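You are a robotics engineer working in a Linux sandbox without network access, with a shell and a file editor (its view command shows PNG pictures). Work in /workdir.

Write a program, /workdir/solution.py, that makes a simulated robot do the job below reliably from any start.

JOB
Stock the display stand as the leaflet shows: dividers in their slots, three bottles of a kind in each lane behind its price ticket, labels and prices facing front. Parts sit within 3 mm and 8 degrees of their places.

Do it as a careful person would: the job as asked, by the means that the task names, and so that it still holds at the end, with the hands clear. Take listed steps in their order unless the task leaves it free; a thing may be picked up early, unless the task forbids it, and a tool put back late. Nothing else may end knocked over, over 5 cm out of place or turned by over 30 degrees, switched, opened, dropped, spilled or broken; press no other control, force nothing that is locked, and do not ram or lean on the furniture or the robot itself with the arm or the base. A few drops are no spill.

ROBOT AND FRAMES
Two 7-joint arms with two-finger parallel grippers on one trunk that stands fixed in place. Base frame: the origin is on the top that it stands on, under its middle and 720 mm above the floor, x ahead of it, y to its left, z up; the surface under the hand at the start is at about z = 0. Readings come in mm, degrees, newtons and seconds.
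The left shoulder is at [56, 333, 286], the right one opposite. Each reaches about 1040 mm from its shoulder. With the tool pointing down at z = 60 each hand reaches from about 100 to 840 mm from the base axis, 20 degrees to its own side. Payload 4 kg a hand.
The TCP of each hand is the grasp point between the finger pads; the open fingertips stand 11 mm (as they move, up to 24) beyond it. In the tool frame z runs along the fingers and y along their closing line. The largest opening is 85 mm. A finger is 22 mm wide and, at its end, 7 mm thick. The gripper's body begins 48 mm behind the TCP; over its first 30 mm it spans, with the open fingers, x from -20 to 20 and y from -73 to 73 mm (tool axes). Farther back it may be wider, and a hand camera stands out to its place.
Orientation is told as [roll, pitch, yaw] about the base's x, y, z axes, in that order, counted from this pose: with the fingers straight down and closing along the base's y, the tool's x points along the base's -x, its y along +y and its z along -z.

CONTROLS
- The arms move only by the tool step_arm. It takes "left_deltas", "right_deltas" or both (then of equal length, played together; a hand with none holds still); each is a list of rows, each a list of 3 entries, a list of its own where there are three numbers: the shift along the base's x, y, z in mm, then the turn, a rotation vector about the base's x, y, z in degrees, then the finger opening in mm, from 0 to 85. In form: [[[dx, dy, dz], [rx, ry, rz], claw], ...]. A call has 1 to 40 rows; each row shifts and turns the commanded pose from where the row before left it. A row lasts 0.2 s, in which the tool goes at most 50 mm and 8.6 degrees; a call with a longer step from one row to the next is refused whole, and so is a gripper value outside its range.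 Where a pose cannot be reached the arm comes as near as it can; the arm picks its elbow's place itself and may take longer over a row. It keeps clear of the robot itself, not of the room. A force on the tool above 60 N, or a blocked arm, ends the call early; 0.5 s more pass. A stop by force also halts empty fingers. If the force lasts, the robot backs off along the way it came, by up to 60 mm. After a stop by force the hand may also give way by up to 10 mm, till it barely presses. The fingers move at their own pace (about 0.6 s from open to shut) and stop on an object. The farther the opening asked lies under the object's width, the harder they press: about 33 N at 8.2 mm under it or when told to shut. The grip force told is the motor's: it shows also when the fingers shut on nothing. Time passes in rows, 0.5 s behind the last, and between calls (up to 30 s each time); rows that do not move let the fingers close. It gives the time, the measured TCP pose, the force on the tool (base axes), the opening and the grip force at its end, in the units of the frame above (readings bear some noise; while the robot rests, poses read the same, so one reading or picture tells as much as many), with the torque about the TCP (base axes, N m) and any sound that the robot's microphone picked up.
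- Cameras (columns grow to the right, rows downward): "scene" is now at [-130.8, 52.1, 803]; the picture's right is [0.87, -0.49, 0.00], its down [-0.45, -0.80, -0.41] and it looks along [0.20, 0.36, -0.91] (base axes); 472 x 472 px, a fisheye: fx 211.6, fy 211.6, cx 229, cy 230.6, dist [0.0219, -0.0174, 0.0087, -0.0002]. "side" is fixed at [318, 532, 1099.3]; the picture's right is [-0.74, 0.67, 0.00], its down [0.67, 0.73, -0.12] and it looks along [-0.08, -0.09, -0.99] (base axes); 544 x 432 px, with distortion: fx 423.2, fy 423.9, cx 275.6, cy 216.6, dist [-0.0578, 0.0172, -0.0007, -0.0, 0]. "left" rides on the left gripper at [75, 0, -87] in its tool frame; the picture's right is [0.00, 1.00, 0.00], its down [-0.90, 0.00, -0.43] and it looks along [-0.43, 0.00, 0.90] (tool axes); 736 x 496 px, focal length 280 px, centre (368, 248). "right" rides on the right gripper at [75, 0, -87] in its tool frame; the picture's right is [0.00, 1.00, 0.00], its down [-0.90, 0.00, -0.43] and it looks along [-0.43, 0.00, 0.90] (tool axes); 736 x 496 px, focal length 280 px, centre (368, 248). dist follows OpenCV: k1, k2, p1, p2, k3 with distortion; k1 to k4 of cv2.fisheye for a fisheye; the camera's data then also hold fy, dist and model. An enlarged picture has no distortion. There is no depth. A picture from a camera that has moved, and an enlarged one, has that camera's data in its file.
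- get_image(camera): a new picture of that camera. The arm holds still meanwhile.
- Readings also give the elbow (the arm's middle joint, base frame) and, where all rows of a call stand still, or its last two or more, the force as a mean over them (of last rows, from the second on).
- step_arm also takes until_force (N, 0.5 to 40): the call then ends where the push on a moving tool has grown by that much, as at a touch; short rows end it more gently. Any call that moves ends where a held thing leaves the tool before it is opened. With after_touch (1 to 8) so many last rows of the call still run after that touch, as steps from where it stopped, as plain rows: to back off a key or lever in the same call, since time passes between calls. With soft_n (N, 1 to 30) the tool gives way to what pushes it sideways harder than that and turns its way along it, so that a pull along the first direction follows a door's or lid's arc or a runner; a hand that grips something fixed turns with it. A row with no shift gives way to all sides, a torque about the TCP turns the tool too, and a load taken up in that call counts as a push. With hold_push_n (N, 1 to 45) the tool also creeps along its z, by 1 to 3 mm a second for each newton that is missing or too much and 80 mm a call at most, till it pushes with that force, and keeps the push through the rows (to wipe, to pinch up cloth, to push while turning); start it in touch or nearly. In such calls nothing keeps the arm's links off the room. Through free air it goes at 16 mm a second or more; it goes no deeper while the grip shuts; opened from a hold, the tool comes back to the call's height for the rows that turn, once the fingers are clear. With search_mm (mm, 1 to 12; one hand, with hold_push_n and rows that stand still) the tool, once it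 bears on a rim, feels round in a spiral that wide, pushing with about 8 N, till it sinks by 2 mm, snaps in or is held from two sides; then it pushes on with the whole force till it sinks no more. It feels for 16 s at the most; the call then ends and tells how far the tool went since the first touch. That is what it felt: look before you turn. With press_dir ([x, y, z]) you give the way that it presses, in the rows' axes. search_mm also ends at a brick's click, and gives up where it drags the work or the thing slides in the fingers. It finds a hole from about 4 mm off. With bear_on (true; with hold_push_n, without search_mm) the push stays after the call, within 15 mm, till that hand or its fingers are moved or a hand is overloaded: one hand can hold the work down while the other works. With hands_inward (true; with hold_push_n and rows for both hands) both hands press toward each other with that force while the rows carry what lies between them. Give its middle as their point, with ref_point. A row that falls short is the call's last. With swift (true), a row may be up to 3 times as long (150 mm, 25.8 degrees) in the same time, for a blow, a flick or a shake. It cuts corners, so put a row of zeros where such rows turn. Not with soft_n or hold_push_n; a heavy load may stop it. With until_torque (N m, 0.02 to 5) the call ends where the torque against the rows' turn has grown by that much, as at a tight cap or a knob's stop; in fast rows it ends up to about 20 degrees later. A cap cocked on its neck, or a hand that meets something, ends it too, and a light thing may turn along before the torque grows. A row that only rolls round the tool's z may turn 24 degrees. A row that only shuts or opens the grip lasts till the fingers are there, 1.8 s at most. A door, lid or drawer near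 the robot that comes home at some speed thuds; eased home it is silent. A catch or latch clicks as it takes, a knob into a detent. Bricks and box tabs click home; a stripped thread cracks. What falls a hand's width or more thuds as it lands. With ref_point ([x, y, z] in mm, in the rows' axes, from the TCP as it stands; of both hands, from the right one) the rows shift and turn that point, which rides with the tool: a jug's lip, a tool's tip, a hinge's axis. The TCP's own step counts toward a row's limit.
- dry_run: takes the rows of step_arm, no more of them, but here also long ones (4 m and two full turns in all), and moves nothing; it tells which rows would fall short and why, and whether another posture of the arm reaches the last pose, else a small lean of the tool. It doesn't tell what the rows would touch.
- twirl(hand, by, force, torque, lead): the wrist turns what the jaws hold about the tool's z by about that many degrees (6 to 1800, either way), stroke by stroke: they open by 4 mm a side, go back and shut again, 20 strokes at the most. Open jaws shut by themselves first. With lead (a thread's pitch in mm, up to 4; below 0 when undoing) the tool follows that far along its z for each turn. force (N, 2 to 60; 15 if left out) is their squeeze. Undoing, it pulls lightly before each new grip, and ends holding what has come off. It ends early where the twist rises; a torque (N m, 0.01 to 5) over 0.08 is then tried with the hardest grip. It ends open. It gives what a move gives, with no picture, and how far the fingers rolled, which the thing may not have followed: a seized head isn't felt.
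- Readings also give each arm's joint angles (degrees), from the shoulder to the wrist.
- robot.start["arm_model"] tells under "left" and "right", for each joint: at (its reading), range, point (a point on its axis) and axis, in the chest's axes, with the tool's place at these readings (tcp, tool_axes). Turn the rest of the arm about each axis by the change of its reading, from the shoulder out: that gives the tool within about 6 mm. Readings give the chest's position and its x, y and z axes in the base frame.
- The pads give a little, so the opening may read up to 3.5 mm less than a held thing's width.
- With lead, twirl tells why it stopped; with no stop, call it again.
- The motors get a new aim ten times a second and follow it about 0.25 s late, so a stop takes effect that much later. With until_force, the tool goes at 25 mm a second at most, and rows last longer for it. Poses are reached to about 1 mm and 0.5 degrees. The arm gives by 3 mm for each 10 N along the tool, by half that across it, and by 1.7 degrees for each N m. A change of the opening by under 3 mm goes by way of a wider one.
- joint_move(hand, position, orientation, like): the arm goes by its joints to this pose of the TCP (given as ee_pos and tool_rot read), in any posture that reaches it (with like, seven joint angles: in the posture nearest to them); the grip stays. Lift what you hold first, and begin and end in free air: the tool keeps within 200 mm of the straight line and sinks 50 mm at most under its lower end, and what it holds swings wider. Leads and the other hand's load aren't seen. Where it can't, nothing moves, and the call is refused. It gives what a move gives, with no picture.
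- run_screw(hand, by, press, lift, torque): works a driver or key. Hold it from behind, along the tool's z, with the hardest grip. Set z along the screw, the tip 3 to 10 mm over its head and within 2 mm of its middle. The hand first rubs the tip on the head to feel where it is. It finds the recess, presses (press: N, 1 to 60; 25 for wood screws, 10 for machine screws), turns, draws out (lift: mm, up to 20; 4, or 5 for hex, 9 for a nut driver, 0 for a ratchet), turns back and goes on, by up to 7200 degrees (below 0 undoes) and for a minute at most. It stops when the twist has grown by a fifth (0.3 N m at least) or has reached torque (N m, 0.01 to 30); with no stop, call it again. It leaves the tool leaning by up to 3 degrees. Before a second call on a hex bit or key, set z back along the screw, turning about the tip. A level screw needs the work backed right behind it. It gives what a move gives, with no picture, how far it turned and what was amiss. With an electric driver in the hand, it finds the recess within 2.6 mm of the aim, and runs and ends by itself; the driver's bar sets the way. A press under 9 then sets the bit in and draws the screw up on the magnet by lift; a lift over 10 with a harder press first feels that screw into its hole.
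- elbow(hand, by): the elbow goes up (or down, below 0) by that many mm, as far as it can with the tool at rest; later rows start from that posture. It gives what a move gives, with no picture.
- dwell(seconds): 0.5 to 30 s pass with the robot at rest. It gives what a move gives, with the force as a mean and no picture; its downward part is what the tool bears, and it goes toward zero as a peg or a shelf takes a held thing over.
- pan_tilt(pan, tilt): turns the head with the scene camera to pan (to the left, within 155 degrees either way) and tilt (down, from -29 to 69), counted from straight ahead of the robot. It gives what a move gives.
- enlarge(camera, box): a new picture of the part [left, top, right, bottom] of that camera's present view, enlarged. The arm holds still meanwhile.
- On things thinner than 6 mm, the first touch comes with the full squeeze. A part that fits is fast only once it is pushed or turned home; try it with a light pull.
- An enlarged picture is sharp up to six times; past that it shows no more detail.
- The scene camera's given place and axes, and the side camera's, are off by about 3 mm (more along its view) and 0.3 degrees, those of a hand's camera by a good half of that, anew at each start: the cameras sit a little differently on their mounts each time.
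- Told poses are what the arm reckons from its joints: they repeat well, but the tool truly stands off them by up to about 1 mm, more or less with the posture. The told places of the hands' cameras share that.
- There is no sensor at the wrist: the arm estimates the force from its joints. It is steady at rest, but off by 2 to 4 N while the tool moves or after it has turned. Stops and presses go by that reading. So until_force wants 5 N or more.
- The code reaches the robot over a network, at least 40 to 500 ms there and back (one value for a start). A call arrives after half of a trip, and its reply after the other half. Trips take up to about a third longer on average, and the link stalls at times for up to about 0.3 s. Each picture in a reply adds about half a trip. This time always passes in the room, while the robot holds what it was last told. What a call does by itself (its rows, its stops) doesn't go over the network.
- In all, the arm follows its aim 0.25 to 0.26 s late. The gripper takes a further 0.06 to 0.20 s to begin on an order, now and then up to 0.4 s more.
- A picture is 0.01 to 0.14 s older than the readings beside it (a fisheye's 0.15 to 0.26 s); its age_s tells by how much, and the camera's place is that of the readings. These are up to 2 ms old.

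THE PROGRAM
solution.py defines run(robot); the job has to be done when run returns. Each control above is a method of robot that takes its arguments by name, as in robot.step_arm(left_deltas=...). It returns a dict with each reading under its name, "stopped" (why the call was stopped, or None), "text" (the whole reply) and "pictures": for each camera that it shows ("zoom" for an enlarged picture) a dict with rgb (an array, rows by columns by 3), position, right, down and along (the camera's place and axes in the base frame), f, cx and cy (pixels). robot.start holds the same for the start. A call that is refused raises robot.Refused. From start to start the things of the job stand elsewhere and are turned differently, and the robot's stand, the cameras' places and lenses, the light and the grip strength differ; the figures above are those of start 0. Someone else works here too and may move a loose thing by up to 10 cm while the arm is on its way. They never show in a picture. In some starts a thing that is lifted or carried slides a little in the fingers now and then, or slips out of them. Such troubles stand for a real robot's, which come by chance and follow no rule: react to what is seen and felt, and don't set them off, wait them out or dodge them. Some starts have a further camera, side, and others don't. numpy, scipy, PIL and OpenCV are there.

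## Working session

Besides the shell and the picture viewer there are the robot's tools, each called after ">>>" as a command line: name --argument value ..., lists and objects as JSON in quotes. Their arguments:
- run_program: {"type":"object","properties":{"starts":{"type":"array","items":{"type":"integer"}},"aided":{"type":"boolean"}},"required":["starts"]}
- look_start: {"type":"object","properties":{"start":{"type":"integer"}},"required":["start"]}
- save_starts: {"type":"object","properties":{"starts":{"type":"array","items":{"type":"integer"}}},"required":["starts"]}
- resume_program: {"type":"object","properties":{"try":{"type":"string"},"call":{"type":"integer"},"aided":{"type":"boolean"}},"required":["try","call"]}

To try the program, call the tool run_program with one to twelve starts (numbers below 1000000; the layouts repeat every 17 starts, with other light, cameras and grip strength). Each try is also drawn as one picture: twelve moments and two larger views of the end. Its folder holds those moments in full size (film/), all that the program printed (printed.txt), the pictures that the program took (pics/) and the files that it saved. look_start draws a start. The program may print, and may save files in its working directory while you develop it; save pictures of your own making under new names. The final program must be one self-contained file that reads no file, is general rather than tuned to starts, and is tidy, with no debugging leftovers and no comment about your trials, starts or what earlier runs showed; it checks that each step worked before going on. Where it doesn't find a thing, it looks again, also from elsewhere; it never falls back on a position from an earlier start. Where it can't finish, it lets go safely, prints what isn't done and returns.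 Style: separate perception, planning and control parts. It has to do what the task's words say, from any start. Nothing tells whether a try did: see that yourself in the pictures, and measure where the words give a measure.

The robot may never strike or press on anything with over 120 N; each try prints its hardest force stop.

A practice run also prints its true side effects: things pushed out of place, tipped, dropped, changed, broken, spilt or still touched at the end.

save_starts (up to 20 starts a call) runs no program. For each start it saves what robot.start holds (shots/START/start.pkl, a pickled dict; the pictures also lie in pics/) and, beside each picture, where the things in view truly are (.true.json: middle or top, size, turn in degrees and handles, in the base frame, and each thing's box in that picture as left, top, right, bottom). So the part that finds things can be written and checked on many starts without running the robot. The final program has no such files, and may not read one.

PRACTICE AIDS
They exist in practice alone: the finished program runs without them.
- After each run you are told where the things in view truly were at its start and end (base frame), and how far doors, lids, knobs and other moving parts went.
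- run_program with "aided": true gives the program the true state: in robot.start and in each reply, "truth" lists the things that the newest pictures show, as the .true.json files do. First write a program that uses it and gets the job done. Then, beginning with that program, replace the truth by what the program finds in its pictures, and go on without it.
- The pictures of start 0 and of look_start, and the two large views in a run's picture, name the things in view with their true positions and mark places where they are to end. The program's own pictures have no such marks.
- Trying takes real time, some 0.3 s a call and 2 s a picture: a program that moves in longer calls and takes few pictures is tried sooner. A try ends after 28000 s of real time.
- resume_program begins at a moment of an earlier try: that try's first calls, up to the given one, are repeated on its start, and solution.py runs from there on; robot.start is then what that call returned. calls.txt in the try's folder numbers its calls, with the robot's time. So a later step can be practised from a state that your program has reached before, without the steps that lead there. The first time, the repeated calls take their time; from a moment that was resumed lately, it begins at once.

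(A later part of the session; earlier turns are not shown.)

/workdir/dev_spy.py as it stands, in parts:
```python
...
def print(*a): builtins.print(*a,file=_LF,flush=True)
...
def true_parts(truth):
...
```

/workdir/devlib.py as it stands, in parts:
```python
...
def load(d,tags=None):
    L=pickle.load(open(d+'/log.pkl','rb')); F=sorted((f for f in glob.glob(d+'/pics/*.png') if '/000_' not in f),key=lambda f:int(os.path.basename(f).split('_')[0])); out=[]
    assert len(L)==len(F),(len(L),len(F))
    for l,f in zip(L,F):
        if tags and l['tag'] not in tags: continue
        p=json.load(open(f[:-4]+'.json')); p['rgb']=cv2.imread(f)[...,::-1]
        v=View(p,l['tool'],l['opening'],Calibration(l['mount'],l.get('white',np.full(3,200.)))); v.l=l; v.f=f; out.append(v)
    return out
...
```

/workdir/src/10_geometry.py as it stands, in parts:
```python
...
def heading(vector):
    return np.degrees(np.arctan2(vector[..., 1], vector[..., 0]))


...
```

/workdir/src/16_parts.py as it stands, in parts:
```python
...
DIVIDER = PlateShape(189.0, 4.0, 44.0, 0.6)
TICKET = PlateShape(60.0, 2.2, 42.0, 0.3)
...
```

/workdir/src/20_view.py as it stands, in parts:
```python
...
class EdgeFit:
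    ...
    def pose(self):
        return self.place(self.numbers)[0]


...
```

```bash
cd /workdir && cat src/26_scene.py
```

```text
ON_LEVEL, ANY_WAY = (1, 1, 0, 0, 0, 1), (1, 1, 1, 1, 1, 1)


def find_white(views):
    """The colour that a camera gives to white: that of the brightest pale surfaces in its views."""
    colours = np.vstack([view.rgb[::4, ::4].reshape(-1, 3) for view in views])
    return np.median(colours[colours.min(1) >= np.percentile(colours.min(1), 98)], axis=0)


def best_views(views, points, others=(), most=5):
    """The views that show the most of some points from the nearest."""
    def worth(view):
        return view.shows(points, others).mean() * view.focal / np.linalg.norm(view.eye - points.mean(0))
    return sorted(views, key=worth, reverse=True)[:most]


def tones_of(views, points, normal, others=()):
    """The tones of points on a flat surface, from all the views that face it."""
    seen = [np.zeros((0, 3))]
    for view in views:
        shown = view.shows(points + 2 * normal, others) & (dot(unit(view.eye - points), normal) > 0.15)
        if shown.any():
            seen.append(view.tones(points[shown]))
    return np.vstack(seen)


def find_stand(views):
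    """The stand's pose, or None."""
    faces = [Face(WHITE, upright(0, 0, STAND_FLOOR, 90), (170, 232), "band"),
             Face(WHITE, shift(z=48) @ turn(X * 14), (232, 209), "band")]
    pose, score = Spotter(views).spot(faces, [np.eye(4)], ON_LEVEL)[0]
    views = best_views(views, moved(pose, STAND.core), most=4)
    fits = [fit_pose(STAND, views, pose @ turn(Z * yaw), (3, 3, 0.3, 0.05, 0.05, 1), 10) for yaw in (0, 180)]
    best = max(fits, key=lambda fit: fit.support)
    return upright(*best.pose[:2, 3], 0, heading(best.pose[:3, 0])) if score > 0.15 and best.support > 0.4 else None


def read_lanes(views, stand):
    """The lanes' products from left to right, by the colours of the headers on the back wall, or None."""
    headers = [tones_of(views, moved(stand, grid(x + np.arange(-26, 27, 2), [98.7], range(52, 69, 2))), -stand[:3, 1])
               for x in LANES]
    if min(map(len, headers)) < 100:
        return None
    hues = np.array([header[:, 1:].mean(0) for header in headers])

    def agreement(products):
        return dot(unit(hues - hues.mean(0)), unit(tones(np.array([p.ticket_paint[-1] for p in products]))[:, 1:])).min()

    best = max(itertools.permutations(PRODUCTS), key=agreement)
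    return best if agreement(best) > 0.3 else None


def face_points(plate, side, xs, zs):
    return moved(plate.pose, grid(xs, [side * plate.shape.thickness / 2], zs))


def read_ticket(ticket, views, others=()):
    """The ticket's pose with the price at its front and, if that is in sight, the name at its top."""
    yellow = 0.0
    for side in (-1, 1):
        seen = tones_of(views, face_points(ticket, side, range(-22, 23, 4), range(15, 28, 3)), side * ticket.pose[:3, 1], others)
        yellow += side * (likeness(seen, YELLOW) - likeness(seen, ticket.product.ticket_paint)).sum()
    ticket = ticket.at(ticket.flipped(Z)) if yellow > 0 else ticket
    foot, head = [tones_of(views, face_points(ticket, -1, range(-8, 9), zs), -ticket.pose[:3, 1], others)
                  for zs in (range(3, 8), range(35, 40))]
    if ticket.tilt > 20 and min(len(foot), len(head)) > 40 and foot[:, 0].mean() > head[:, 0].mean() + 0.1:
        return ticket.flipped(Y)
    return ticket.pose


def paint_share(part, views, others=()):
    """How well a part's cap or faces show their paint, from 0 to 1."""
    if part.is_bottle:
        paint = part.product.cap_paint + tuple(0.6 * np.array(part.product.cap_paint))
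        seen = tones_of(views, moved(part.pose, grid((-11, 0, 11), (-11, 0, 11), [part.shape.height])), part.pose[:3, 2], others)
    else:
        paint = part.product.ticket_paint + YELLOW if part.product else SLATE
        xs = np.linspace(-0.4, 0.4, 9) * part.shape.length
        seen = np.vstack([tones_of(views, face_points(part, side, xs, (16, 24, 32)), side * part.pose[:3, 1], others)
                          for side in (-1, 1)])
    return likeness(seen, paint).mean() if len(seen) > 4 else 1.0


def measure(part, views, others, within, resting=True):
    """A part's exact pose near its supposed one, or None if it isn't there.

    A resting part keeps its height and its tilt.
    """
    rise, tilt = (0.4, 0.1) if resting else (within / 3, 3.0)
    spread = (within / 3, within / 3, rise, tilt, tilt, 0.001 if part.is_bottle and part.tilt < 20 else within / 5)
    middle = shift(*part.middle)

    def place(numbers):
        return [middle @ nudge(numbers) @ inverse(middle) @ part.pose] * len(views)

    fit = EdgeFit(part.shape, views, place, spread, others).search(within).refine()
    return fit.pose if fit.support > 0.5 and paint_share(part.at(fit.pose), views, others) > 0.2 else None


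def see_in_hand(part, view, held):
    """A held part's pose in the tool frame, as its own hand's camera shows it, or None.

    A plate is seen edge-on: that shows how it leans and turns, and where its end is.
    """
    spread = (2.5, 0.3, 7, 1, 4, 0.01) if part.is_bottle else (2, 0.3, 0.01, 0.7, 0.01, 0.7)
    pads = shift(z=fingertip(view.opening) - 8)

    def place(numbers):
        return [view.tool @ pads @ nudge(numbers) @ inverse(pads) @ held]

    fit = EdgeFit(part.shape, [view], place, spread).search(16 if part.is_bottle else 6, 4000).refine()
    return inverse(view.tool) @ fit.pose if fit.support > 0.5 else None


class Clutter:
    """Where the table is bare, and the space that unknown things, such as the leaflet, may take up.

    Space is free if some view looks through it at the table or at a known thing.
    """

    CELL = 15.0

    def __init__(self, views, known, stand):
        self.axes = [np.arange(0, 850, self.CELL), np.arange(*WORK_AREA[1], self.CELL), np.arange(0, 300, self.CELL)]
        points, size = grid(*self.axes), [len(axis) for axis in self.axes]
        around = moved(stand, grid(range(-200, 201, 10), range(-200, 201, 10), [0]))
        around = around[np.min([solid.distance(around) for solid in known], axis=0) > 15]
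        table = np.median(tones_of(views, around, Z), axis=0)
        bare = free = shown = 0
        for view in views:
            open_ = ~view.covered(view.hand, 6)
            on_table = ndimage.binary_erosion((abs(view.tones() - table) < (0.55, 0.065, 0.075)).all(-1), iterations=3)
            bare = bare + view.look_up(np.float32(on_table & open_), points)
            free = free + view.look_up(np.float32((on_table | view.covered(known, 4)) & open_), points)
            shown = shown + view.look_up(np.float32(open_), points)
        taken = ndimage.binary_opening(((free == 0) & (shown >= 3)).reshape(size), np.ones((2, 2, 2)))
        self._room = (ndimage.distance_transform_edt(~taken) - ndimage.distance_transform_edt(taken) - 0.5) * self.CELL
        self._bare = ndimage.distance_transform_edt(bare.reshape(size)[..., 0] >= 2) * self.CELL

    def room(self, points):
        """The distance from each point to unknown things; below 0 within them."""
        cells = (points - [axis[0] for axis in self.axes]) / self.CELL
        above = np.maximum(points[..., 2] - self.axes[2][-1], 0)
        return ndimage.map_coordinates(self._room, np.moveaxis(cells, -1, 0), order=1, mode="nearest") + 3 * above

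    def bare_spots(self, radius):
        return grid(*self.axes[:2], [0])[self._bare.ravel() > radius]


class Scene:
    """The stand, its places, and the parts that are known to be somewhere and are not in a hand."""

    def __init__(self, stand, products):
        self.stand, self.places = stand, leaflet_places(products)
        self.parts, self.holders, self.clutter = [], [], None

    def on_stand(self, place):
        return place.at(self.stand @ place.pose)

    def over_stand(self, point, margin=0.0):
        return (abs(moved(inverse(self.stand), point)[..., :2]) < np.add((116, 101.5), margin)).all(-1)

    def part_solids(self, without=None):
        return [solid for part in self.parts if part is not without for solid in part.solids]

    def solids(self, without=None):
        return STAND.at(self.stand) + self.holders + self.part_solids(without)

    def missing(self, kind):
        return sum(place.is_like(kind) for place in self.places) - sum(part.is_like(kind) for part in self.parts)

    def move_stand(self, stand):
        for part in self.parts:
            if self.over_stand(part.middle):
                part.pose = stand @ inverse(self.stand) @ part.pose
        self.stand = stand

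    def measure_stand(self, view, held=()):
        """Brings the stand's pose up to date from a close view; False if it isn't where it was."""
        fit = self._fit_stand(view, held)
        if fit.count > 120 and fit.support > 0.6:
            self.move_stand(fit.pose)
        return fit.count <= 120 or fit.support > 0.6

    def _fit_stand(self, view, held=()):
        level = upright(*self.stand[:2, 3], 0, heading(self.stand[:3, 0]))
        return fit_pose(STAND, [view], level, (2, 2, 0.6, 0.08, 0.08, 0.5), 7, [*self.part_solids(), *held])

    def inspect(self, views):
        """Measures the parts on the stand against the stand itself; False if something isn't there."""
        fits = [self._fit_stand(view) for view in views]
        fits = [fit for fit in fits if fit.support > 0.6]
        if len(fits) < 2:
            return False
        views = [fit.views[0].carried(self.stand @ inverse(fit.pose)) for fit in fits]
        for part in self.parts:
            if self.over_stand(part.middle) and part.tilt < 20:
                pose = measure(part, views, self.solids(part), 10, resting=part.is_bottle)
                if pose is None:
                    return False
                part.pose = pose
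                if part.is_bottle:
                    angle, clarity = read_label(part, views, self.solids(part))
                    part.pose = pose @ turn(Z * angle * (clarity > 0.25))
        return True

    def survey(self, views, stand):
        """Finds all the parts anew."""
        self.move_stand(stand)
        earlier, self.parts = self.parts, []
        self._find_standing_bottles(views)
        for place in map(self.on_stand, self.places):
            if not place.is_bottle:
                self._admit(place, views, resting=False)
        self._find_racked_plates(views)
        for kind in {place.name: place for place in self.places}.values():
            if self.missing(kind):
                self._find_fallen(kind, views)
        for part in self.parts:
            self._find_front(part, views, earlier)
        self.clutter = Clutter(views, self.solids(), stand)

    def _admit(self, part, views, resting=True):
        """Takes in a supposed part if there is room for it and its edges are seen."""
        if not self.missing(part) or any(part.overlaps(other) or other.overlaps(part) for other in self.parts):
            return False
        others = self.solids()
        pose = measure(part, best_views(views, moved(part.pose, part.shape.core), others), others, 8, resting)
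        if pose is not None:
            self.parts.append(part.at(pose))
        return pose is not None

    def _admit_best(self, found, views, least, resting=True):
        """Tries distinct (score, part) pairs, best first."""
        tried = []
        for score, part in sorted(found, key=lambda pair: -pair[0]):
            if score > least and len(tried) < 30 and not any(p.is_like(part) and p.miss(part)[0] < 6 for p in tried):
                tried.append(part)
                self._admit(part, views, resting)

    def _find_standing_bottles(self, views):
        spotter, found = Spotter(views), []
        for product, floor in itertools.product(PRODUCTS, (0, STAND_FLOOR)):
            cap = Face(product.cap_paint, shift(z=product.bottle.height), 2 * [2 * product.bottle.cap_radius], "disc")
            found += [(score, Part(product.bottle, product, pose))
                      for pose, score in spotter.spot([cap], [shift(z=floor)], (1, 1, 0, 0, 0, 0))
                      if self.over_stand(pose[:3, 3]) == (floor > 0)]
        self._admit_best(found, views, 0.4)

    def _find_racked_plates(self, views):
        spotter, known = Spotter(views, self.part_solids()), list(self.parts)
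        for kind in {place.name: place for place in self.places if not place.is_bottle and self.missing(place)}.values():
            band = (Face(WOOD, shift(z=8), (70, 36), "band") if kind.product
                    else Face(SLATE, shift(z=DIVIDER.height), (DIVIDER.length, DIVIDER.thickness), "band"))
            found = spotter.spot([plate_face(kind), band], [shift(z=HOLDER_FLOOR)], ON_LEVEL)
            self._admit_best([(score, kind.at(pose)) for pose, score in found if not self.over_stand(pose[:3, 3])],
                             views, 0.15 if kind.product else 0.27)
        if not self.holders:
            self.holders = [solid for part in self.parts if part not in known for solid in holder_of(part)]

    def _find_fallen(self, kind, views):
        shape, lying = kind.shape, turn(X * 90) @ shift(z=-kind.shape.height / 2)
        if kind.is_bottle:
            faces = [Face(paint, shift(z=np.mean(ends)) @ turn(X * 90), (2 * radius, np.ptp(ends)))
                     for paint, radius, ends in ((kind.product.label_paint, shape.radius, shape.label),
                                                 (kind.product.cap_paint, shape.cap_radius, shape.cap))]
            postures = [shift(z=shape.radius + floor) @ lying for floor in (0, STAND_FLOOR, 45)]
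        else:
            faces = [plate_face(kind)]
            postures = [shift(z=height) @ turn(X * roll) @ lying for height, roll in ((2, 0), (16, 0), (20, 50), (35, 40), (55, 0))]
        found = Spotter(views, self.part_solids()).spot(faces, postures, ANY_WAY)
        self._admit_best([(score, kind.at(pose)) for pose, score in found if moved(pose, shape.corners)[:, 2].min() > -12],
                         views, 0.2, resting=False)

    def _find_front(self, part, views, earlier):
        """Turns a part's pose so that its front is where the print says, or else where it was before."""
        views = best_views(views, moved(part.pose, part.shape.core), self.solids(part), 8)
        if not part.is_bottle and part.tilt > 90:
            part.pose = part.flipped(X)
        if part.shape is TICKET and not (self.over_stand(part.middle) and part.tilt < 20):
            part.pose = read_ticket(part, views, self.solids(part))
        if part.is_bottle and part.tilt < 20:
            same = [old for old in earlier if old.is_like(part) and old.miss(part)[0] < 4]
            angle = (heading(same[0].pose[:3, 0]) - heading(part.pose[:3, 0]) if same
                     else read_label(part, views, self.solids(part))[0])
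            part.pose = part.pose @ turn(Z * angle)


def plate_face(plate):
    paint = plate.product.ticket_paint + YELLOW if plate.product else SLATE
    return Face(paint, shift(z=plate.shape.height / 2) @ turn(X * 90), (plate.shape.length, plate.shape.height))


def holder_of(plate):
    """The piece of the rack or of the ticket strip in which a plate stands."""
    if plate.product:
        return [block((-44, 44), (-18, 18), (-HOLDER_FLOOR, 8)).at(plate.pose)]
    return [block(xs, (-18, 18), (-HOLDER_FLOOR, top)).at(plate.pose)
            for xs, top in (((-58, -42), 15), ((-42, 42), 0), ((42, 58), 15))]
```

```bash
cd /workdir && cat src/30_kinematics.py src/32_planning.py src/40_control.py dev_spy.py
```

```text
# ======================================================================================
# Planning: reach, clearance and the choice of grasps and views
# ======================================================================================

class Reach:
    """What one arm can reach with its elbow up, and paths that swing round its base."""

    UPPER_ARM, FOREARM, HAND = 420.8, 314.3, 309.5

    def __init__(self, shoulder):
        self.shoulder = np.asarray(shoulder, float)

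    def _wrist(self, poses):
        return poses[..., :3, 3] - self.HAND * poses[..., :3, 2] - self.shoulder

    def spin(self, poses):
        """The tool's turn about its own axis, counted from the middle of the last joint's range."""
        elbow_axis = unit(np.cross(Z, self._wrist(poses)))
        return angle_about(poses[..., :3, 2], -elbow_axis, poses[..., :3, 1])

    def margin(self, poses):
        """Degrees left to the nearest joint limit or singular posture; below 0 is out of reach."""
        wrist, tool = self._wrist(poses), poses[..., :3, 2]
        span = np.linalg.norm(wrist, axis=-1)
        upper, fore = self.UPPER_ARM, self.FOREARM
        elbow_bend = np.degrees(np.arccos(np.clip((span**2 - upper**2 - fore**2) / (2 * upper * fore), -1, 1)))
        dip = np.arccos(np.clip((span**2 + fore**2 - upper**2) / (2 * span * fore), -1, 1))[..., None]
        elbow_axis = unit(np.cross(Z, wrist))
        forearm = unit(wrist) * np.cos(dip) + np.cross(elbow_axis, unit(wrist)) * np.sin(dip)
        wrist_axis = unit(np.cross(forearm, tool))
        wrist_bend = angle_between(forearm, tool)
        forearm_roll = angle_about(forearm, elbow_axis, wrist_axis)
        spin = self.spin(poses)
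        last_joint = spin - angle_about(tool, elbow_axis, wrist_axis)
        radius = np.linalg.norm(wrist[..., :2], axis=-1)
        return np.min([elbow_bend - 20, 141 - elbow_bend, wrist_bend - 18, 112 - wrist_bend,
                       75 - abs(forearm_roll), 160 - abs(spin), 160 - abs(last_joint), (radius - 170) / 4], axis=0)

    def _coordinates(self, pose):
        wrist = self._wrist(pose)
        lean = turn(-Z * heading(wrist))[:3, :3] @ pose[:3, 2]
        return np.array([heading(wrist), np.hypot(*wrist[:2]), pose[2, 3], self.spin(pose), *lean])

    def _pose(self, coordinates):
        bearing, radius, height, spin = coordinates[:4]
        tool = unit(coordinates[4:])
        across = unit(-Y + tool * tool[1])
        pose = shift(radius + self.HAND * tool[0], self.HAND * tool[1], height)
        pose[:3, :3] = np.column_stack([np.cross(across, tool), across, tool])
        return upright(*self.shoulder[:2], 0, bearing) @ pose @ turn(Z * spin)

    def swing(self, start, goal, last_joint=None, count=60):
        """Poses from start to goal that cut across where they can, but go round the arm's base
        and keep the last joint in its range."""
        first, last = self._coordinates(start), self._coordinates(goal)
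        if last_joint is not None:
            first[3] = last_joint + wrapped(first[3] - last_joint)
        shares = np.linspace(0, 1, count + 1)
        path = first + np.outer(shares, last - first)
        sweep = np.radians(np.clip(abs(last[0] - first[0]), 1, 170))
        chord = np.sin(sweep) / (np.sin(sweep * (1 - shares)) / first[1] + np.sin(sweep * shares) / last[1])
        path[:, 1] = np.maximum(chord, np.minimum(path[:, 1], 300))
        return [self._pose(coordinates) for coordinates in path]

    def station(self, bearing, radius, height, spin):
        """A pose with the tool pointing down, given by its bearing and distance from the arm's base."""
        return self._pose(np.array([bearing, radius, height, spin, 0, 0, -1.0]))


class Lens:
    """What a hand camera would show from a pose of the tool."""

    def __init__(self, view):
        self.in_tool = inverse(view.tool) @ view.told
        self.focal, self.centre, self.size = view.focal, view.centre, view.size

    def pixels(self, tool, points):
        local = moved(inverse(tool @ self.in_tool), points)
        return self.centre + self.focal * local[:, :2] / np.maximum(local[:, 2:], 1.0)

    def frames(self, tool, points, border=8):
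        pixels = self.pixels(tool, points)
        return ((pixels > border) & (pixels < self.size - border)).all(1)

    def box(self, tool, points, border=10):
        """The part of the picture to enlarge so as to show these points."""
        pixels = np.clip(self.pixels(tool, points), 0, self.size)
        size = np.clip(np.ptp(pixels, axis=0) + 2 * border, self.size / 4, self.size)
        size = self.size * (size / self.size).max()
        corner = np.clip((pixels.min(0) + pixels.max(0) - size) / 2, 0, self.size - size)
        return [int(value) for value in (*corner, *(corner + size))]


@functools.lru_cache(None)
def hand_points(opening):
    """Points all over the gripper, its camera and the wrist, in the tool frame."""
    fine = [solid.edge_points(9)[0] for solid in gripper_solids(opening)]
    bulk = [block((55, 100), (-22, 22), (-125, -75)), block((0, 85), (-50, 50), (-230, -150)),
            block((-38, 38), (-38, 38), (-350, -92))]
    return np.vstack(fine + [solid.edge_points(25)[0] for solid in bulk]
                     + [solid.corners for solid in gripper_solids(opening) + bulk])


def clearance(poses, points, solids, enough=30.0):
    """For each pose of the tool, the room that its points keep from the table and the solids."""
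    poses = np.asarray(poses)
    points = points @ poses[:, :3, :3].transpose(0, 2, 1) + poses[:, None, :3, 3]
    room = np.minimum(points[..., 2], enough)
    for solid in solids:
        near = ((points > solid.corners.min(0) - enough) & (points < solid.corners.max(0) + enough)).all(-1)
        room[near] = np.minimum(room[near], solid.distance(points[near]))
    return room.min(1)


def raised(pose, height):
    return shift(z=max(0.0, height - pose[2, 3])) @ pose


def route(reach, start, goal, last_joint, points, solids):
    """The lowest way up and over to a pose at or straight above the goal that clears everything."""
    for height in np.arange(min(start[2, 3], goal[2, 3], 330), 331, 12):
        path = reach.swing(raised(start, height), raised(goal, height), last_joint)
        if clearance(path[::2], points, solids).min() > 14:
            break
    return path


@dataclass(eq=False)
class Grasp:
    """The tool's pose in a part's frame, the part's width there, and the openings to come and go with."""
    pose: np.ndarray
    width: float
    approach: float
    release: float
    cost: float


def pinch(point, yaw, lean, depth, width):
    """The tool leaning about its closing line, its pads on a point and reaching depth below it."""
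    beyond = (depth - 11 * abs(np.sin(np.radians(lean)))) / np.cos(np.radians(lean))
    return upright(*point, yaw) @ turn(Y * lean) @ TOOL_DOWN @ shift(z=beyond - fingertip(width))


def top_grasps(shape, lens):
    """Ways to hold an upright part from above. A plate's end has to be in the camera's sight."""
    if isinstance(shape, BottleShape):
        width = round(2 * shape.cap_radius)
        return [Grasp(pinch(Z * (shape.height - 9), yaw, lean, 10, width), width, width + 22, width + 7, abs(lean))
                for yaw in range(0, 360, 15) for lean in (0, -15, 15, -30, 30, -45, 45)]
    places, depth = ((0, -12, 12, -30, 30, -50, 50), 13) if shape is DIVIDER else ((0,), 9)
    grasps = [Grasp(pinch((x, 0, shape.height - depth), yaw, lean, depth, shape.thickness), shape.thickness, 24, 14,
                    abs(lean) + abs(x) / 2)
              for x in places for yaw in (0, 180) for lean in range(-40, 41, 10)]

    def near_corner(grasp):
        return [(np.sign(grasp.pose[0, 0]) * shape.length / 2, 0, shape.height)]

    return [grasp for grasp in grasps if lens.frames(grasp.pose, near_corner(grasp), 40)[0]]


def handling_costs(reach, pose, grasps, opening, solids, lift):
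    """What it costs to hold a part at a pose with each grasp: little room and joints near their ends
    cost more, and it is endless where the arm cannot get there and lift the part clear."""
    tools = pose @ np.array([grasp.pose for grasp in grasps])
    margin = np.minimum(reach.margin(tools), reach.margin(shift(z=lift) @ tools))
    room = np.zeros(len(tools))
    if (margin > 0).any():
        room[margin > 0] = clearance(tools[margin > 0], hand_points(opening), solids)
    return np.where(room > 1.5, np.maximum(20 - margin, 0) + 3 * np.maximum(8 - room, 0), np.inf)


@dataclass(eq=False)
class Transfer:
    """One arm's way of bringing a part to a goal pose."""
    arm: object
    part: Part
    grasp: Grasp
    goal: np.ndarray
    cost: float


def transfers(arm, part, goal, solids):
    """All the ways in which an arm can bring a part to a goal pose in one go."""
    grasps = top_grasps(part.shape, arm.lens)
    lift = 150 if part.is_bottle else 100
    taking = handling_costs(arm.reach, part.pose, grasps, grasps[0].approach, solids, lift)
    found = []
    for pose in [goal, goal @ turn(Z * 180)] if part.shape is DIVIDER else [goal]:
        costs = taking + handling_costs(arm.reach, pose, grasps, grasps[0].release, solids, lift - pose[2, 3])
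        found += [Transfer(arm, part, grasp, pose, cost + grasp.cost) for grasp, cost in zip(grasps, costs) if cost < np.inf]
    return found


# ======================================================================================
# Control: moving one arm and taking its pictures
# ======================================================================================

class Setback(Exception):
    """A step did not work out; the job looks again and plans anew."""


class Arm:
    """One arm with its gripper and camera. All moves start from the measured pose."""

    def __init__(self, robot, side):
        self.robot, self.side = robot, side
        model = robot.start["arm_model"][side]
        self.reach = Reach(np.add(robot.start["chest position"], [*model["point"][0][:2], model["point"][1][2]]))
        self.outward = np.sign(self.reach.shoulder[1])
        self._spin_sign = np.sign(np.dot(model["axis"][6], model["tool_axes"][2]))
        self._read(robot.start)
        self.claw = WIDE_OPEN
        self.mount = np.eye(4)
        self.lens = Lens(self.look())

    def _read(self, reply):
        self.pose = shift(*reply[f"{self.side}_ee_pos"])
        self.pose[:3, :3] = Rotation.from_euler("xyz", reply[f"{self.side}_tool_rot"], degrees=True).as_matrix()
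        self.pose = self.pose @ TOOL_DOWN
        self.last_joint = self._spin_sign * reply[f"{self.side}_joint angles"][6]
        self.opening = float(np.clip(reply[f"{self.side}_width"], 0, WIDE_OPEN))
        self.force = np.array(reply[f"{self.side}_contact_force"])

    def look(self, points=None):
        """A new picture, enlarged on some points if they are given."""
        if points is None:
            picture = self.robot.get_image(camera=self.side)["pictures"][self.side]
        else:
            picture = self.robot.enlarge(camera=self.side, box=self.lens.box(self.pose, points))["pictures"]["zoom"]
        return View(picture, self.pose, self.opening, self.mount)

    def _rows(self, legs, stride, twist=8.0):
        """Rows along legs, each a list of poses, with even steps inside each leg."""
        rows, here = [], self.pose
        for leg in legs:
            poses = [here, *leg]
            efforts = [max(gap(a, b) / stride, np.linalg.norm(turn_between(a, b)) / twist, 1e-6)
                       for a, b in zip(poses, poses[1:])]
            progress = np.r_[0, np.cumsum(efforts)]
            for mark in np.linspace(0, progress[-1], int(np.ceil(progress[-1])) + 1)[1:]:
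                i = min(np.searchsorted(progress, mark), len(efforts)) - 1
                share, (a, b) = (mark - progress[i]) / efforts[i], poses[i:i + 2]
                there = turn(share * turn_between(a, b)) @ a
                there[:3, 3] = a[:3, 3] + share * (b - a)[:3, 3]
                rows.append([(there - here)[:3, 3].round(3).tolist(), turn_between(here, there).round(3).tolist(), self.claw])
                here = there
        return rows

    def follow(self, *legs, stride=40.0, **limits):
        """Moves along the legs; returns why it ended early, or None."""
        rows = self._rows(legs, stride)
        for first in range(0, len(rows), 40):
            reply = self.robot.step_arm(**{f"{self.side}_deltas": rows[first:first + 40]}, **limits)
            self._read(reply)
            if reply["stopped"]:
                return reply["stopped"]
            if "out of reach" in reply["text"] and gap(self.pose, legs[-1][-1]) > 3:
                return "out of reach"
        return None

    def move(self, *legs, **settings):
        trouble = self.follow(*legs, **settings)
        if trouble:
            raise Setback(f"the {self.side} arm stopped: {trouble}")

    def can_follow(self, *legs):
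        """Asks the robot, without moving, whether it could go along the legs."""
        rows = self._rows(legs, 250.0, 40.0)
        return self.robot.dry_run(**{f"{self.side}_deltas": rows[:40]})

    def settle(self, goal, point, within=0.3):
        """Corrects the pose till a point, given in the tool frame, is where the goal puts it."""
        for _ in range(5):
            miss = moved(goal, point) - moved(self.pose, point)
            if np.hypot(*miss[:2]) < within and abs(miss[2]) < 1 and np.linalg.norm(turn_between(self.pose, goal)) < 0.35:
                break
            self.move([goal], stride=10)

    def grip(self, claw):
        self.claw = float(claw)
        self.follow([self.pose])


import pickle,builtins
_LF=open('log.txt','w')
def print(*a): builtins.print(*a,file=_LF,flush=True)
CALLS=[]
class Spy:
    def __init__(s,robot): s.r=robot; s.start=robot.start; s.Refused=robot.Refused; s.truth=robot.start.get('truth'); s.n=0; s.t=0
    def __getattr__(s,k):
        def f(**kw):
            r=getattr(s.r,k)(**kw); s.n+=1; s.t=r.get('time_s',s.t)
            if r.get('truth') is not None: s.truth=r['truth']
            CALLS.append((k,kw,{a:b for a,b in r.items() if a!='pictures'}))
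            if k=='step_arm':
                ex=[l for l in r['text'].split('\n') if l.split(':')[0] not in s.start and 'allow a turn' not in l and 'mean force' not in l]
                if ex or r['stopped']: print('   !',s.n,[e[:110] for e in ex])
            return r
        return f
def true_parts(truth):
    out=[];stand=None
    for t in truth:
        pr=next((p for p in PRODUCTS if p.name in t['name']),None)
        T=upright(*t['centre'][:2],t['foot_top_z'][0],t['yaw'])
        if 'stand' in t['name']: stand=T
        elif 'divider' in t['name']: out.append(Part(DIVIDER,None,T@turn(Z*90)))
        elif 'ticket' in t['name']: out.append(Part(TICKET,None,T))
        elif pr: out.append(Part(pr.bottle,pr,T))
    return stand,out
LOG=[]
_look=Arm.look
def look(self,points=None,tag=''):
    v=_look(self,points); LOG.append(dict(tag=tag,n=self.robot.n,side=self.side,tool=v.tool,opening=v.opening,mount=self.mount,truth=self.robot.truth)); return v
Arm.look=look
def run(robot):
    np.set_printoptions(suppress=True,precision=2,linewidth=200)
    try: job(Spy(robot))
    finally: pickle.dump(LOG,open('log.pkl','wb')); pickle.dump(CALLS,open('calls.pkl','wb'))
```

```bash
cd /workdir && cat dev_job0.py devlib.py t13.py && sed -n 1,60p dev_reach.py && ls runs
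```

```text
import pickle,builtins
_LF=open('log.txt','w')
def print(*a): builtins.print(*a,file=_LF,flush=True)
CALLS=[]
class Spy:
    def __init__(s,robot): s.r=robot; s.start=robot.start; s.Refused=robot.Refused; s.truth=robot.start.get('truth'); s.n=0; s.t=0
    def __getattr__(s,k):
        def f(**kw):
            r=getattr(s.r,k)(**kw); s.n+=1; s.t=r.get('time_s',s.t)
            if r.get('truth') is not None: s.truth=r['truth']
            CALLS.append((k,kw,{a:b for a,b in r.items() if a!='pictures'}))
            if k=='step_arm':
                ex=[l for l in r['text'].split('\n') if l.split(':')[0] not in s.start and 'allow a turn' not in l and 'mean force' not in l]
                if ex or r['stopped']: print('   !',s.n,[e[:110] for e in ex])
            return r
        return f
def true_parts(truth):
    out=[];stand=None
    for t in truth:
        pr=next((p for p in PRODUCTS if p.name in t['name']),None)
        T=upright(*t['centre'][:2],t['foot_top_z'][0],t['yaw'])
        if 'stand' in t['name']: stand=T
        elif 'divider' in t['name']: out.append(Part(DIVIDER,None,T@turn(Z*90)))
        elif 'ticket' in t['name']: out.append(Part(TICKET,None,T))
        elif pr: out.append(Part(pr.bottle,pr,T))
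    return stand,out
LOG=[]
_look=Arm.look
def look(self,points=None,tag=''):
    v=_look(self,points); LOG.append(dict(tag=tag,n=self.robot.n,side=self.side,tool=v.tool,opening=v.opening,mount=self.mount,truth=self.robot.truth)); return v
Arm.look=look
def run(robot):
    np.set_printoptions(suppress=True,precision=2,linewidth=200)
    try: job(Spy(robot))
    finally: pickle.dump(LOG,open('log.pkl','wb')); pickle.dump(CALLS,open('calls.pkl','wb'))
def job(robot):
    arms=[Arm(robot,'left'),Arm(robot,'right')]
    stand,loose=true_parts(robot.truth); placed=[]
    def merge():
        for p in true_parts(robot.truth)[1]:
            if not any(q.shape is p.shape and gap(p.pose,q.pose)<10 for q in loose): loose.append(p)
    def solids(skip=None): return STAND.at(stand)+[s for p in loose if p is not skip for s in p.solids]+[s for p in placed for s in p.shape.at(stand@p.pose)]
    def body(arm): return [cylinder(60 if a is arm else 75,0,700).at(shift(*a.reach.shoulder[:2])) for a in arms]+[block((-150,35),(-40,40),(0,900))]
    def park(a):
        g=a.reach.station(90*a.outward,380,330,np.clip(a.last_joint,-120,120))
        if gap(g,a.pose)>30: a.move(a.reach.swing(raised(a.pose,200),g,a.last_joint))
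    def travel(a,goal,pts,sol,down=True):
        path=route(a.reach,a.pose,goal,a.last_joint,pts,sol); a.move(path[:1],path[1:],*([[goal]] if down else []))
    def tr(part,tag,arm):
        t=min((t for t in robot.truth if part.name.split()[-1] in t['name']),key=lambda t:np.linalg.norm(t['centre']-part.middle),default=None)
        if t: print('      truth',tag,t['centre'],t['yaw'],t['tilt'],'err',part.middle-t['centre'],'in hand',moved(inverse(arm.pose),t['centre']))
    for arm,other in (arms,arms[::-1]):
        park(other); sp=[-120,0,120] if arm.last_joint<0 else [120,0,-120]
        for b in (40,-40):
            for s in sp:
                arm.move(arm.reach.swing(arm.pose,arm.reach.station(b*arm.outward,300,380,s),arm.last_joint)); arm.look(tag='survey'); merge()
            sp=sp[::-1]
        c=moved(stand,Z*30); b=heading(c-arm.reach.shoulder)
        opts=[[upright(*c,b)@turn(-Y*l)@shift(z=200)@turn(Z*(180-s))@TOOL_DOWN for s in sp] for l in range(-20,45,5)]
        best=max(opts,key=lambda o:min(arm.reach.margin(np.array(o)).min(),20)-angle_between(o[0][:3,2],-Z)/3)
        V=[]
        for g in best:
            arm.move(arm.reach.swing(arm.pose,g,arm.last_joint)); V.append(arm.look(moved(stand,STAND.corners),tag='calib'))
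        arm.mount,e=find_mount(V,stand); print('mount',moved(arm.mount,CAMERA)-CAMERA,turn_between(np.eye(4),arm.mount),e)
    tk=sorted([p for p in loose if p.shape is TICKET],key=lambda p:p.pose[1,3])
    for p,pr in zip(tk,(IRON,FISH_OIL,LUTEIN)): p.product=pr
    for place in leaflet_places(PRODUCTS):
      for attempt in range(2):
        ts=[t for p in loose if p.shape is place.shape and p.product is place.product for a in arms for t in transfers(a,p,stand@place.pose,solids(p)+body(a))]
        if not ts: print('NO PLAN',place.name); break
        t=min(ts,key=lambda t:t.cost+(8 if t.arm is not arm else 0)); arm,part,grasp=t.arm,t.part,t.grasp
        rel=inverse(stand)@t.goal
        print('==',robot.n,robot.t,place.name,arm.side,part.pose[:3,3],'cost',round(t.cost),'lean',angle_between(grasp.pose[:3,2],-Z).round())
        try:
            park(arms[arm is arms[0]])
            arm.claw=grasp.approach
            travel(arm,shift(z=45)@part.pose@grasp.pose,hand_points(grasp.approach),solids())
            v=arm.look(tag='pick')
            q=min((p for p in true_parts(robot.truth)[1] if p.shape is part.shape and not any(o is not part and gap(o.pose,p.pose)<5 for o in loose)),key=lambda p:gap(p.pose,part.pose))
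            if gap(q.pose,part.pose)>4: print('MOVED',q.pose[:3,3],heading(q.pose[:3,0]),heading(part.pose[:3,0])); part.pose=q.pose; continue
            f=fit_pose(part.shape,[v],part.pose,(2,2,.3,.1,.1,.001 if part.is_bottle else 1),6,solids(part)); part.pose=f.pose
            print('   fit',f.numbers,round(f.support,2),read_label(part,[v],solids(part)) if part.is_bottle else '')
            g=part.pose@grasp.pose
            arm.move([shift(z=25)@g]); arm.move([shift(z=10)@g],stride=5,until_force=8); arm.move([g],stride=5,until_force=8); print('   at grasp',(arm.pose-g)[:3,3],turn_between(g,arm.pose))
            held=inverse(grasp.pose); arm.grip(0); print('   width',arm.opening,arm.force); arm.look(tag='gripped')
            if not part.is_bottle: arm.look(moved(arm.pose@held,part.shape.corners)[moved(held,part.shape.corners)[:,0]>0],tag='held0')
            pts=np.vstack([hand_points(round(arm.opening))]+[s.edge_points(15)[0] for s in part.shape.at(held)])
            loose.remove(part)
            arm.move([shift(z=25)@g],stride=8); v=arm.look(tag='lifted'); tr(part.at(arm.pose@held),'lift',arm)
            entry=22 if part.shape is not TICKET else 13
            travel(arm,stand@shift(0,-4,entry+32)@rel@inverse(held),pts,solids(),False)
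            for stage in range(2):
                v=arm.look(tag='place%d'%stage); 
                pad=shift(z=fingertip(arm.opening)-10)
                z=arm.look(moved(arm.pose@held,part.shape.corners)[moved(held,part.shape.corners)[:,0]>0],tag='held') if not part.is_bottle else v
                f=EdgeFit(part.shape,[v,z],lambda n:[arm.pose@pad@nudge(n)@inverse(pad)@held]*2,(2,.3,1.5,.4,2,.3)).search(6).refine()
                if part.shape is not TICKET: held=inverse(arm.pose)@f.pose
                print('   held',f.numbers,f.doubt,round(f.support,2),arm.opening); tr(part.at(f.pose),'',arm)
                if part.is_bottle:
                    a,c=read_label(part.at(f.pose),[v],solids(),20); print('   label',round(a,1),round(c,2))
                f=fit_pose(STAND,[v],stand,(1.5,1.5,.4,.07,.07,.4),5,solids()[len(STAND.solids):]+part.at(f.pose).solids); stand=f.pose
                print('   stand',f.numbers,f.doubt,round(f.support,2),round(f.count))
                if stage==0: arm.move([stand@shift(0,-4,moved(inverse(stand@rel),(arm.pose@held)[:3,3])[2])@rel@inverse(held)],[stand@shift(0,-2,entry+12)@rel@inverse(held)],stride=15)
            g=stand@rel@inverse(held); n=robot.n
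            for h in (entry+7,entry+3,entry-1):
                arm.move([shift(z=h)@g],stride=5); print('   settle',moved(inverse(stand@rel),(arm.pose@held)[:3,3]),turn_between(g,arm.pose))
            f0=arm.force; r=arm.follow([shift(z=-.7)@g],stride=2,until_force=7); print('   insert',r,moved(inverse(stand@rel),(arm.pose@held)[:3,3]),f0,arm.force)
            arm.grip(grasp.release); arm.move([shift(z=45)@arm.pose],stride=12); v=arm.look(tag='done'); placed.append(place)
            S,P=true_parts(robot.truth); q=min((p for p in P if p.shape is part.shape),key=lambda p:gap(p.pose,stand@rel)); E=inverse(S@place.pose)@q.pose
            print('   RESULT',E[:3,3],heading(E[:3,0]).round()); tr(part.at(stand@rel),'',arm)
            break
        except Setback as e:
            print('SETBACK',e,arm.pose[:3,3],arm.opening); arm.grip(85); arm.follow([raised(arm.pose,300)]); arm.look(tag='lost')
            try:
                c=arm.pose[:3,3]-arm.reach.shoulder
                for sp in (-120,0,120):
                    arm.move(arm.reach.swing(arm.pose,arm.reach.station(heading(c),np.clip(np.hypot(*c[:2]),280,600),260,sp),arm.last_joint)); arm.look(tag='lost')
            except Setback: pass
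            print([(t['name'],t['centre'],t['yaw'],t['tilt']) for t in robot.truth if place.name.split()[-1] in t['name']]); break
    park(arm)
import glob,pickle,json,sys,os,time
for _f in sorted(glob.glob('/workdir/src/*.py')): exec(compile(open(_f).read(),_f,'exec'))
def draw(view,items,sc=1,gain=1.0,col=(0,0,255),hand=False):
    im=np.clip(view.rgb[...,::-1]*gain,0,255).astype(np.uint8)
    im=cv2.resize(im,None,fx=sc,fy=sc,interpolation=cv2.INTER_CUBIC)
    pts=[]
    for shape,pose in items:
        e=shape.edges(moved(inverse(pose),view.eye)); p=moved(pose,e[:,:3]); pts.append(p[view.shows(p)])
    if hand: pts+=[s.edge_points(1)[0] for s in view.hand]
    for p in pts:
        for u in (view.project(p)+.5)*sc-.5:
            if abs(u).max()<5000: cv2.circle(im,tuple(np.round(u*16).astype(int).tolist()),10,col,-1,cv2.LINE_AA,4)
    return im
def sheet(ims,cols,name='v/a.png',sc=1):
    h=max(i.shape[0] for i in ims);w=max(i.shape[1] for i in ims)
    W=np.zeros((h*((len(ims)+cols-1)//cols),w*cols,3),np.uint8)
    for j,i in enumerate(ims): W[(j//cols)*h:(j//cols)*h+i.shape[0],(j%cols)*w:(j%cols)*w+i.shape[1]]=i
    if sc!=1: W=cv2.resize(W,None,fx=sc,fy=sc,interpolation=cv2.INTER_AREA)
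    cv2.imwrite('/workdir/'+name,W)
np.set_printoptions(suppress=True,linewidth=200,precision=2)
exec(open('/workdir/dev_spy.py').read().split('def true_parts')[1].split('LOG=[]')[0].join(['def true_parts','']))
def load(d,tags=None):
    L=pickle.load(open(d+'/log.pkl','rb')); F=sorted((f for f in glob.glob(d+'/pics/*.png') if '/000_' not in f),key=lambda f:int(os.path.basename(f).split('_')[0])); out=[]
    assert len(L)==len(F),(len(L),len(F))
    for l,f in zip(L,F):
        if tags and l['tag'] not in tags: continue
        p=json.load(open(f[:-4]+'.json')); p['rgb']=cv2.imread(f)[...,::-1]
        v=View(p,l['tool'],l['opening'],Calibration(l['mount'],l.get('white',np.full(3,200.)))); v.l=l; v.f=f; out.append(v)
    return out
def all_truth(V):
    P=[];S=None
    for v in V:
        s,ps=true_parts(v.l['truth']); S=s if s is not None else S
        P+=[p for p in ps if not any(gap(p.pose,q.pose)<10 for q in P)]
    for p,pr in zip(sorted([p for p in P if p.shape is TICKET],key=lambda p:p.pose[1,3]),(IRON,FISH_OIL,LUTEIN)): p.product=pr
    return S,P

def survey_views(d):
    V=load(d,['survey']); L=pickle.load(open(d+'/log.pkl','rb'))
    for side in('left','right'):
        vs=[v for v in V if v.l['side']==side]; w=find_white(vs)
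        ms=[l['mount'] for l in L if l['side']==side]
        for v in vs: v.calibrate(Calibration(ms[-1],w))
    return V
exec(open('devlib.py').read())
ims=[]; SUP=[]
_r=EdgeFit.refine
def refine(s,*a): _r(s,*a); SUP.append(s.support); return s
EdgeFit.refine=refine
_a=Scene._admit
def admit(s,part,views,resting=True):
    n=len(SUP); r=_a(s,part,views,resting)
    if len(SUP)>n: print(part.name[:2]+part.name[-1]+('+' if r else '-')+'%.0f'%(100*SUP[-1])+('/%.0f'%(100*paint_share(s.parts[-1],views,s.solids(s.parts[-1]))) if r else ''),end=' ')
    return r
Scene._admit=admit
for d in sys.argv[1:]:
    V=survey_views(d); S,P=all_truth(V); t=time.time(); st=find_stand(V); L=read_lanes(V,st); print('##',d,round(gap(S,st)),np.round(SUP[-2:],2),L==PRODUCTS if L else None)
    sc=Scene(st,PRODUCTS); sc.survey(V,st); print('\n  ',len(sc.parts),round(time.time()-t),[(p.name,np.round(min([q.miss(p) for q in sc.parts if q.is_like(p)]+[(999,0)])).tolist()) for p in P if not any(q.is_like(p) and q.miss(p)[0]<4 and q.miss(p)[1]<10 for q in sc.parts)])
    h=((sc.clutter._room<0)*sc.clutter.axes[2]).max(2); im=np.dstack([h*.85,(sc.clutter._bare>50)*120,h*.85]).astype(np.uint8)[::-1,::-1]; ims.append(cv2.resize(im,None,fx=4,fy=4,interpolation=0))
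sheet(ims,3)
def job(robot):
    arms=[Arm(robot,'left'),Arm(robot,'right')]
    stand,loose=true_parts(robot.truth); R=[]
    def ring(a,b,s):
        g=a.reach.station(b,310,380,s); ax=np.array(robot.start['arm_model'][a.side]['axis'])
        t=robot.t
        r=robot.joint_move(hand=a.side,position=g[:3,3].tolist(),orientation=Rotation.from_matrix((g@TOOL_DOWN)[:3,:3]).as_euler('xyz',degrees=True).tolist(),like=[float(b*ax[0][2]),0,0,95,0,85,float(s*a._spin_sign)])
        a._read(r); print('ring',a.side,b,s,r[a.side+'_joint angles'],round(robot.t-t,1),r['stopped'],[l for l in r['text'].split('\n') if l.split(':')[0] not in robot.start])
    for a in arms:
        a.move(a.reach.swing(a.pose,a.reach.station(heading(a.pose[:3,3]-a.reach.shoulder),310,380,np.clip(a.last_joint,-140,140)),a.last_joint)); ring(a,90*a.outward,0)
    poses=[p.pose for p in loose if p.shape is TICKET]+[stand@p.pose for p in leaflet_places(PRODUCTS) if p.shape is TICKET]
    for a in arms:
        for k,p in enumerate(poses):
            b=heading(p[:3,3]-a.reach.shoulder); b=a.outward*np.clip(b*a.outward,-55,90); ring(a,b,0)
            for yaw in (0,180):
                for lean in range(-60,61,15):
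                    g=p@pinch((0,0,33),yaw,lean,9,2.2); up=shift(z=50)@g
                    path=a.reach.swing(a.pose,up,a.last_joint)
                    rows=a._rows([path[1:],[g]],40,15)
                    try: t=robot.dry_run(**{a.side+'_deltas':rows[:40]})['text']
                    except robot.Refused as e: t='REFUSED '+str(e)
                    R.append((a.side,k,yaw,lean,g,len(rows),t))
        ring(a,90*a.outward,0)
    pickle.dump(R,open('reach.pkl','wb'))
002_start0
003_start0
004_start9
005_start10
005_start3
006_start9
007_start0
007_start1
007_start2
007_start3
007_start4
007_start5
007_start6
007_start7
008_start0
008_start4
```

View /workdir/start0/pics/000_side.png

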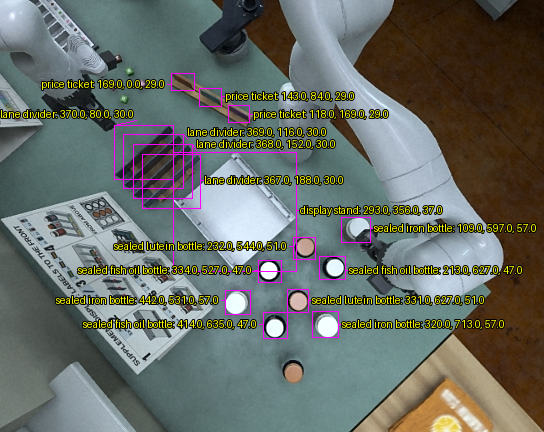

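```bash
cd /workdir && cat > t14.py <<'E'
exec(open('devlib.py').read())
def layout(i):
    T={}
    for f in glob.glob(f'shots/{i}/pics/*.true.json')+glob.glob(f'shots/{i}/*.true.json'):
        j=json.load(open(f)); j=j['things'] if isinstance(j,dict) else j
        for t in j: T[(t['name'],tuple(np.round(t['centre'])))]=t
    return list(T.values()),pickle.load(open(f'shots/{i}/start.pkl','rb'))
if __name__=='__main__':
  for i in range(17):
    T,s=layout(i); S,P=true_parts(T)
    f=lambda p:'(%.0f,%.0f,%.0f)'%(*p[:2,3],heading(p[:3,0]))
    B=np.array([p.pose[:2,3] for p in P if p.is_bottle]); D=[p for p in P if p.shape is DIVIDER]
    m=s['arm_model']['left']
    print(i,'sh',np.round(np.add(s['chest position'][:2],m['point'][0][:2])),'stand',f(S),'div',f(D[0].pose),f(D[-1].pose),'tk',*[f(p.pose) for p in P if p.shape is TICKET],'B',len(B),B.min(0).round(),B.max(0).round())
  print(T[0]); print(s.keys())
E
python3 t14.py; ls shots/0 shots/0/pics; sed -n 1,12p runs/008_start0/log.txt
```

```text
0 sh [ 60. 330.] stand (293,356,-91) div (367,188,1) (370,80,1) tk (169,0,-73) (118,169,-73) (143,84,-73) B 8 [109. 527.] [442. 713.]
1 sh [ 60. 330.] stand (361,45,-91) div (390,-130,19) (426,-232,19) tk (190,-219,-63) (111,-62,-63) (151,-140,-63) B 8 [125. 204.] [422. 460.]
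2 sh [ 60. 330.] stand (312,358,-85) div (391,181,6) (403,74,6) tk (156,32,-74) (107,201,-74) (131,116,-74) B 8 [142. 520.] [446. 725.]
3 sh [ 60. 330.] stand (369,348,-89) div (370,142,-3) (364,34,-3) tk (167,9,-68) (100,172,-68) (134,91,-68) B 8 [108. 540.] [495. 749.]
4 sh [ 60. 330.] stand (304,-137,-87) div (419,-351,-3) (413,-458,-3) tk (207,-485,-76) (165,-314,-76) (186,-399,-76) B 8 [145.  40.] [410. 242.]
5 sh [ 60. 330.] stand (291,168,-89) div (432,-38,-21) (394,-139,-21) tk (146,-200,-115) (222,-41,-115) (184,-121,-115) B 8 [143. 340.] [409. 549.]
6 sh [ 60. 330.] stand (315,105,-84) div (336,-103,-2) (332,-211,-2) tk (190,-261,-93) (200,-85,-93) (195,-173,-93) B 8 [ 88. 214.] [498. 482.]
7 sh [ 60. 330.] stand (368,358,-95) div (403,133,-19) (368,31,-19) tk (150,56,-71) (94,223,-71) (122,139,-71) B 8 [117. 494.] [429. 714.]
8 sh [ 60. 330.] stand (293,-146,-94) div (401,-321,-17) (370,-425,-17) tk (212,-348,-98) (199,-435,-98) B 9 [147.  34.] [432. 256.]
9 sh [ 60. 330.] stand (306,13,-90) div (399,-209,-28) (349,-305,-28) tk (205,-345,-85) (190,-170,-85) (197,-258,-85) B 8 [109. 145.] [359. 392.]
10 sh [ 60. 330.] stand (286,-155,-90) div (406,-348,-3) (400,-456,-3) tk (183,-335,-81) (197,-422,-81) B 9 [108.   0.] [448. 274.]
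11 sh [ 60. 330.] stand (285,362,-91) div (393,145,-2) (390,37,-2) tk (208,39,-58) (114,187,-58) (161,113,-58) B 8 [131. 507.] [466. 708.]
12 sh [ 60. 330.] stand (289,106,-90) div (367,-69,-1) (365,-177,-1) tk (149,-251,-106) (197,-82,-106) (173,-166,-106) B 8 [151. 289.] [468. 486.]
13 sh [ 60. 330.] stand (276,168,-5) div (361,-23,8) (376,-130,8) tk (187,-193,-62) (103,-38,-62) (145,-115,-62) B 8 [135. 334.] [424. 542.]
14 sh [ 60. 330.] stand (298,-44,-84) div (375,-230,1) (376,-338,1) tk (174,-397,-105) (219,-227,-105) (196,-312,-105) B 8 [135. 131.] [431. 313.]
15 sh [ 60. 330.] stand (335,-53,-90) div (392,-248,18) (425,-351,18) tk (236,-408,-85) (222,-233,-85) (229,-321,-85) B 8 [111. 109.] [494. 349.]
16 sh [ 60. 330.] stand (245,-101,-92) div (319,-262,2) (323,-370,2) tk (142,-460,-97) (163,-285,-97) (153,-373,-97) B 8 [47. 23.] [423. 264.]
{'name': 'display stand', 'centre': [245.0, -101.0, 37.0], 'size': [232.0, 204.0, 74.0], 'yaw': -92.0, 'tilt': 0, 'foot_top_z': [0.0, 74.0], 'box': [238, 0, 315, 4]}
dict_keys(['stopped', 'text', 'time_s', 'left_ee_pos', 'left_tool_rot', 'left_contact_force', 'left_torque', 'left_width', 'left_finger_force', 'left_joint angles', 'left_elbow', 'right_ee_pos', 'right_tool_rot', 'right_contact_force', 'right_torque', 'right_width', 'right_finger_force', 'right_joint angles', 'right_elbow', 'chest position', 'chest axes', 'head pan, tilt', 'pictures', 'arm_model'])
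shots/0:
pics
start.pkl

shots/0/pics:
000_left.json
000_left.png
000_left.true.json
000_right.json
000_right.png
000_right.true.json
000_scene.json
000_scene.png
000_scene.true.json
000_side.json
000_side.png
000_side.true.json
ring left 90.0 0 [-80.0, -0.7, 10.5, 93.9, -0.1, 87.0, 0.4] 6.1 None []
ring right -90.0 0 [-72.0, -0.9, 18.0, 94.0, 0.2, 87.1, 0.3] 7.5 None []
ring left -55.0 0 [28.6, 0.3, -26.1, 92.8, 0.2, 87.1, 0.2] 6.6 None []
ring left -55.0 0 [28.6, 0.3, -26.1, 92.8, 0.2, 87.1, 0.2] 4.4 None []
ring left -55.0 0 [28.6, 0.3, -26.1, 92.8, 0.2, 87.1, 0.2] 4.4 None []
ring left 34.66432829899089 0 [-16.2, -1.0, 18.5, 94.1, 0.3, 87.0, 0.1] 6.0 None []
ring left 11.350838017957884 0 [-4.7, -0.9, 6.8, 94.0, 0.1, 86.7, 0.1] 4.2 None []
ring left -16.62627592764808 0 [9.0, -0.5, -7.2, 93.7, -0.2, 86.6, 0.6] 4.3 None []
ring left 90.0 0 [-70.7, -1.1, 19.4, 94.2, 0.2, 86.8, 0.0] 7.3 None []
ring right 55.0 0 [5.6, 1.4, -49.8, 92.2, 1.1, 87.1, -0.6] 6.4 None []
ring right 55.0 0 [5.5, 1.4, -49.8, 92.2, 1.0, 87.1, -0.6] 5.4 None []
ring right 55.0 0 [5.6, 1.4, -49.8, 92.2, 1.0, 87.1, -0.6] 5.3 None []
```

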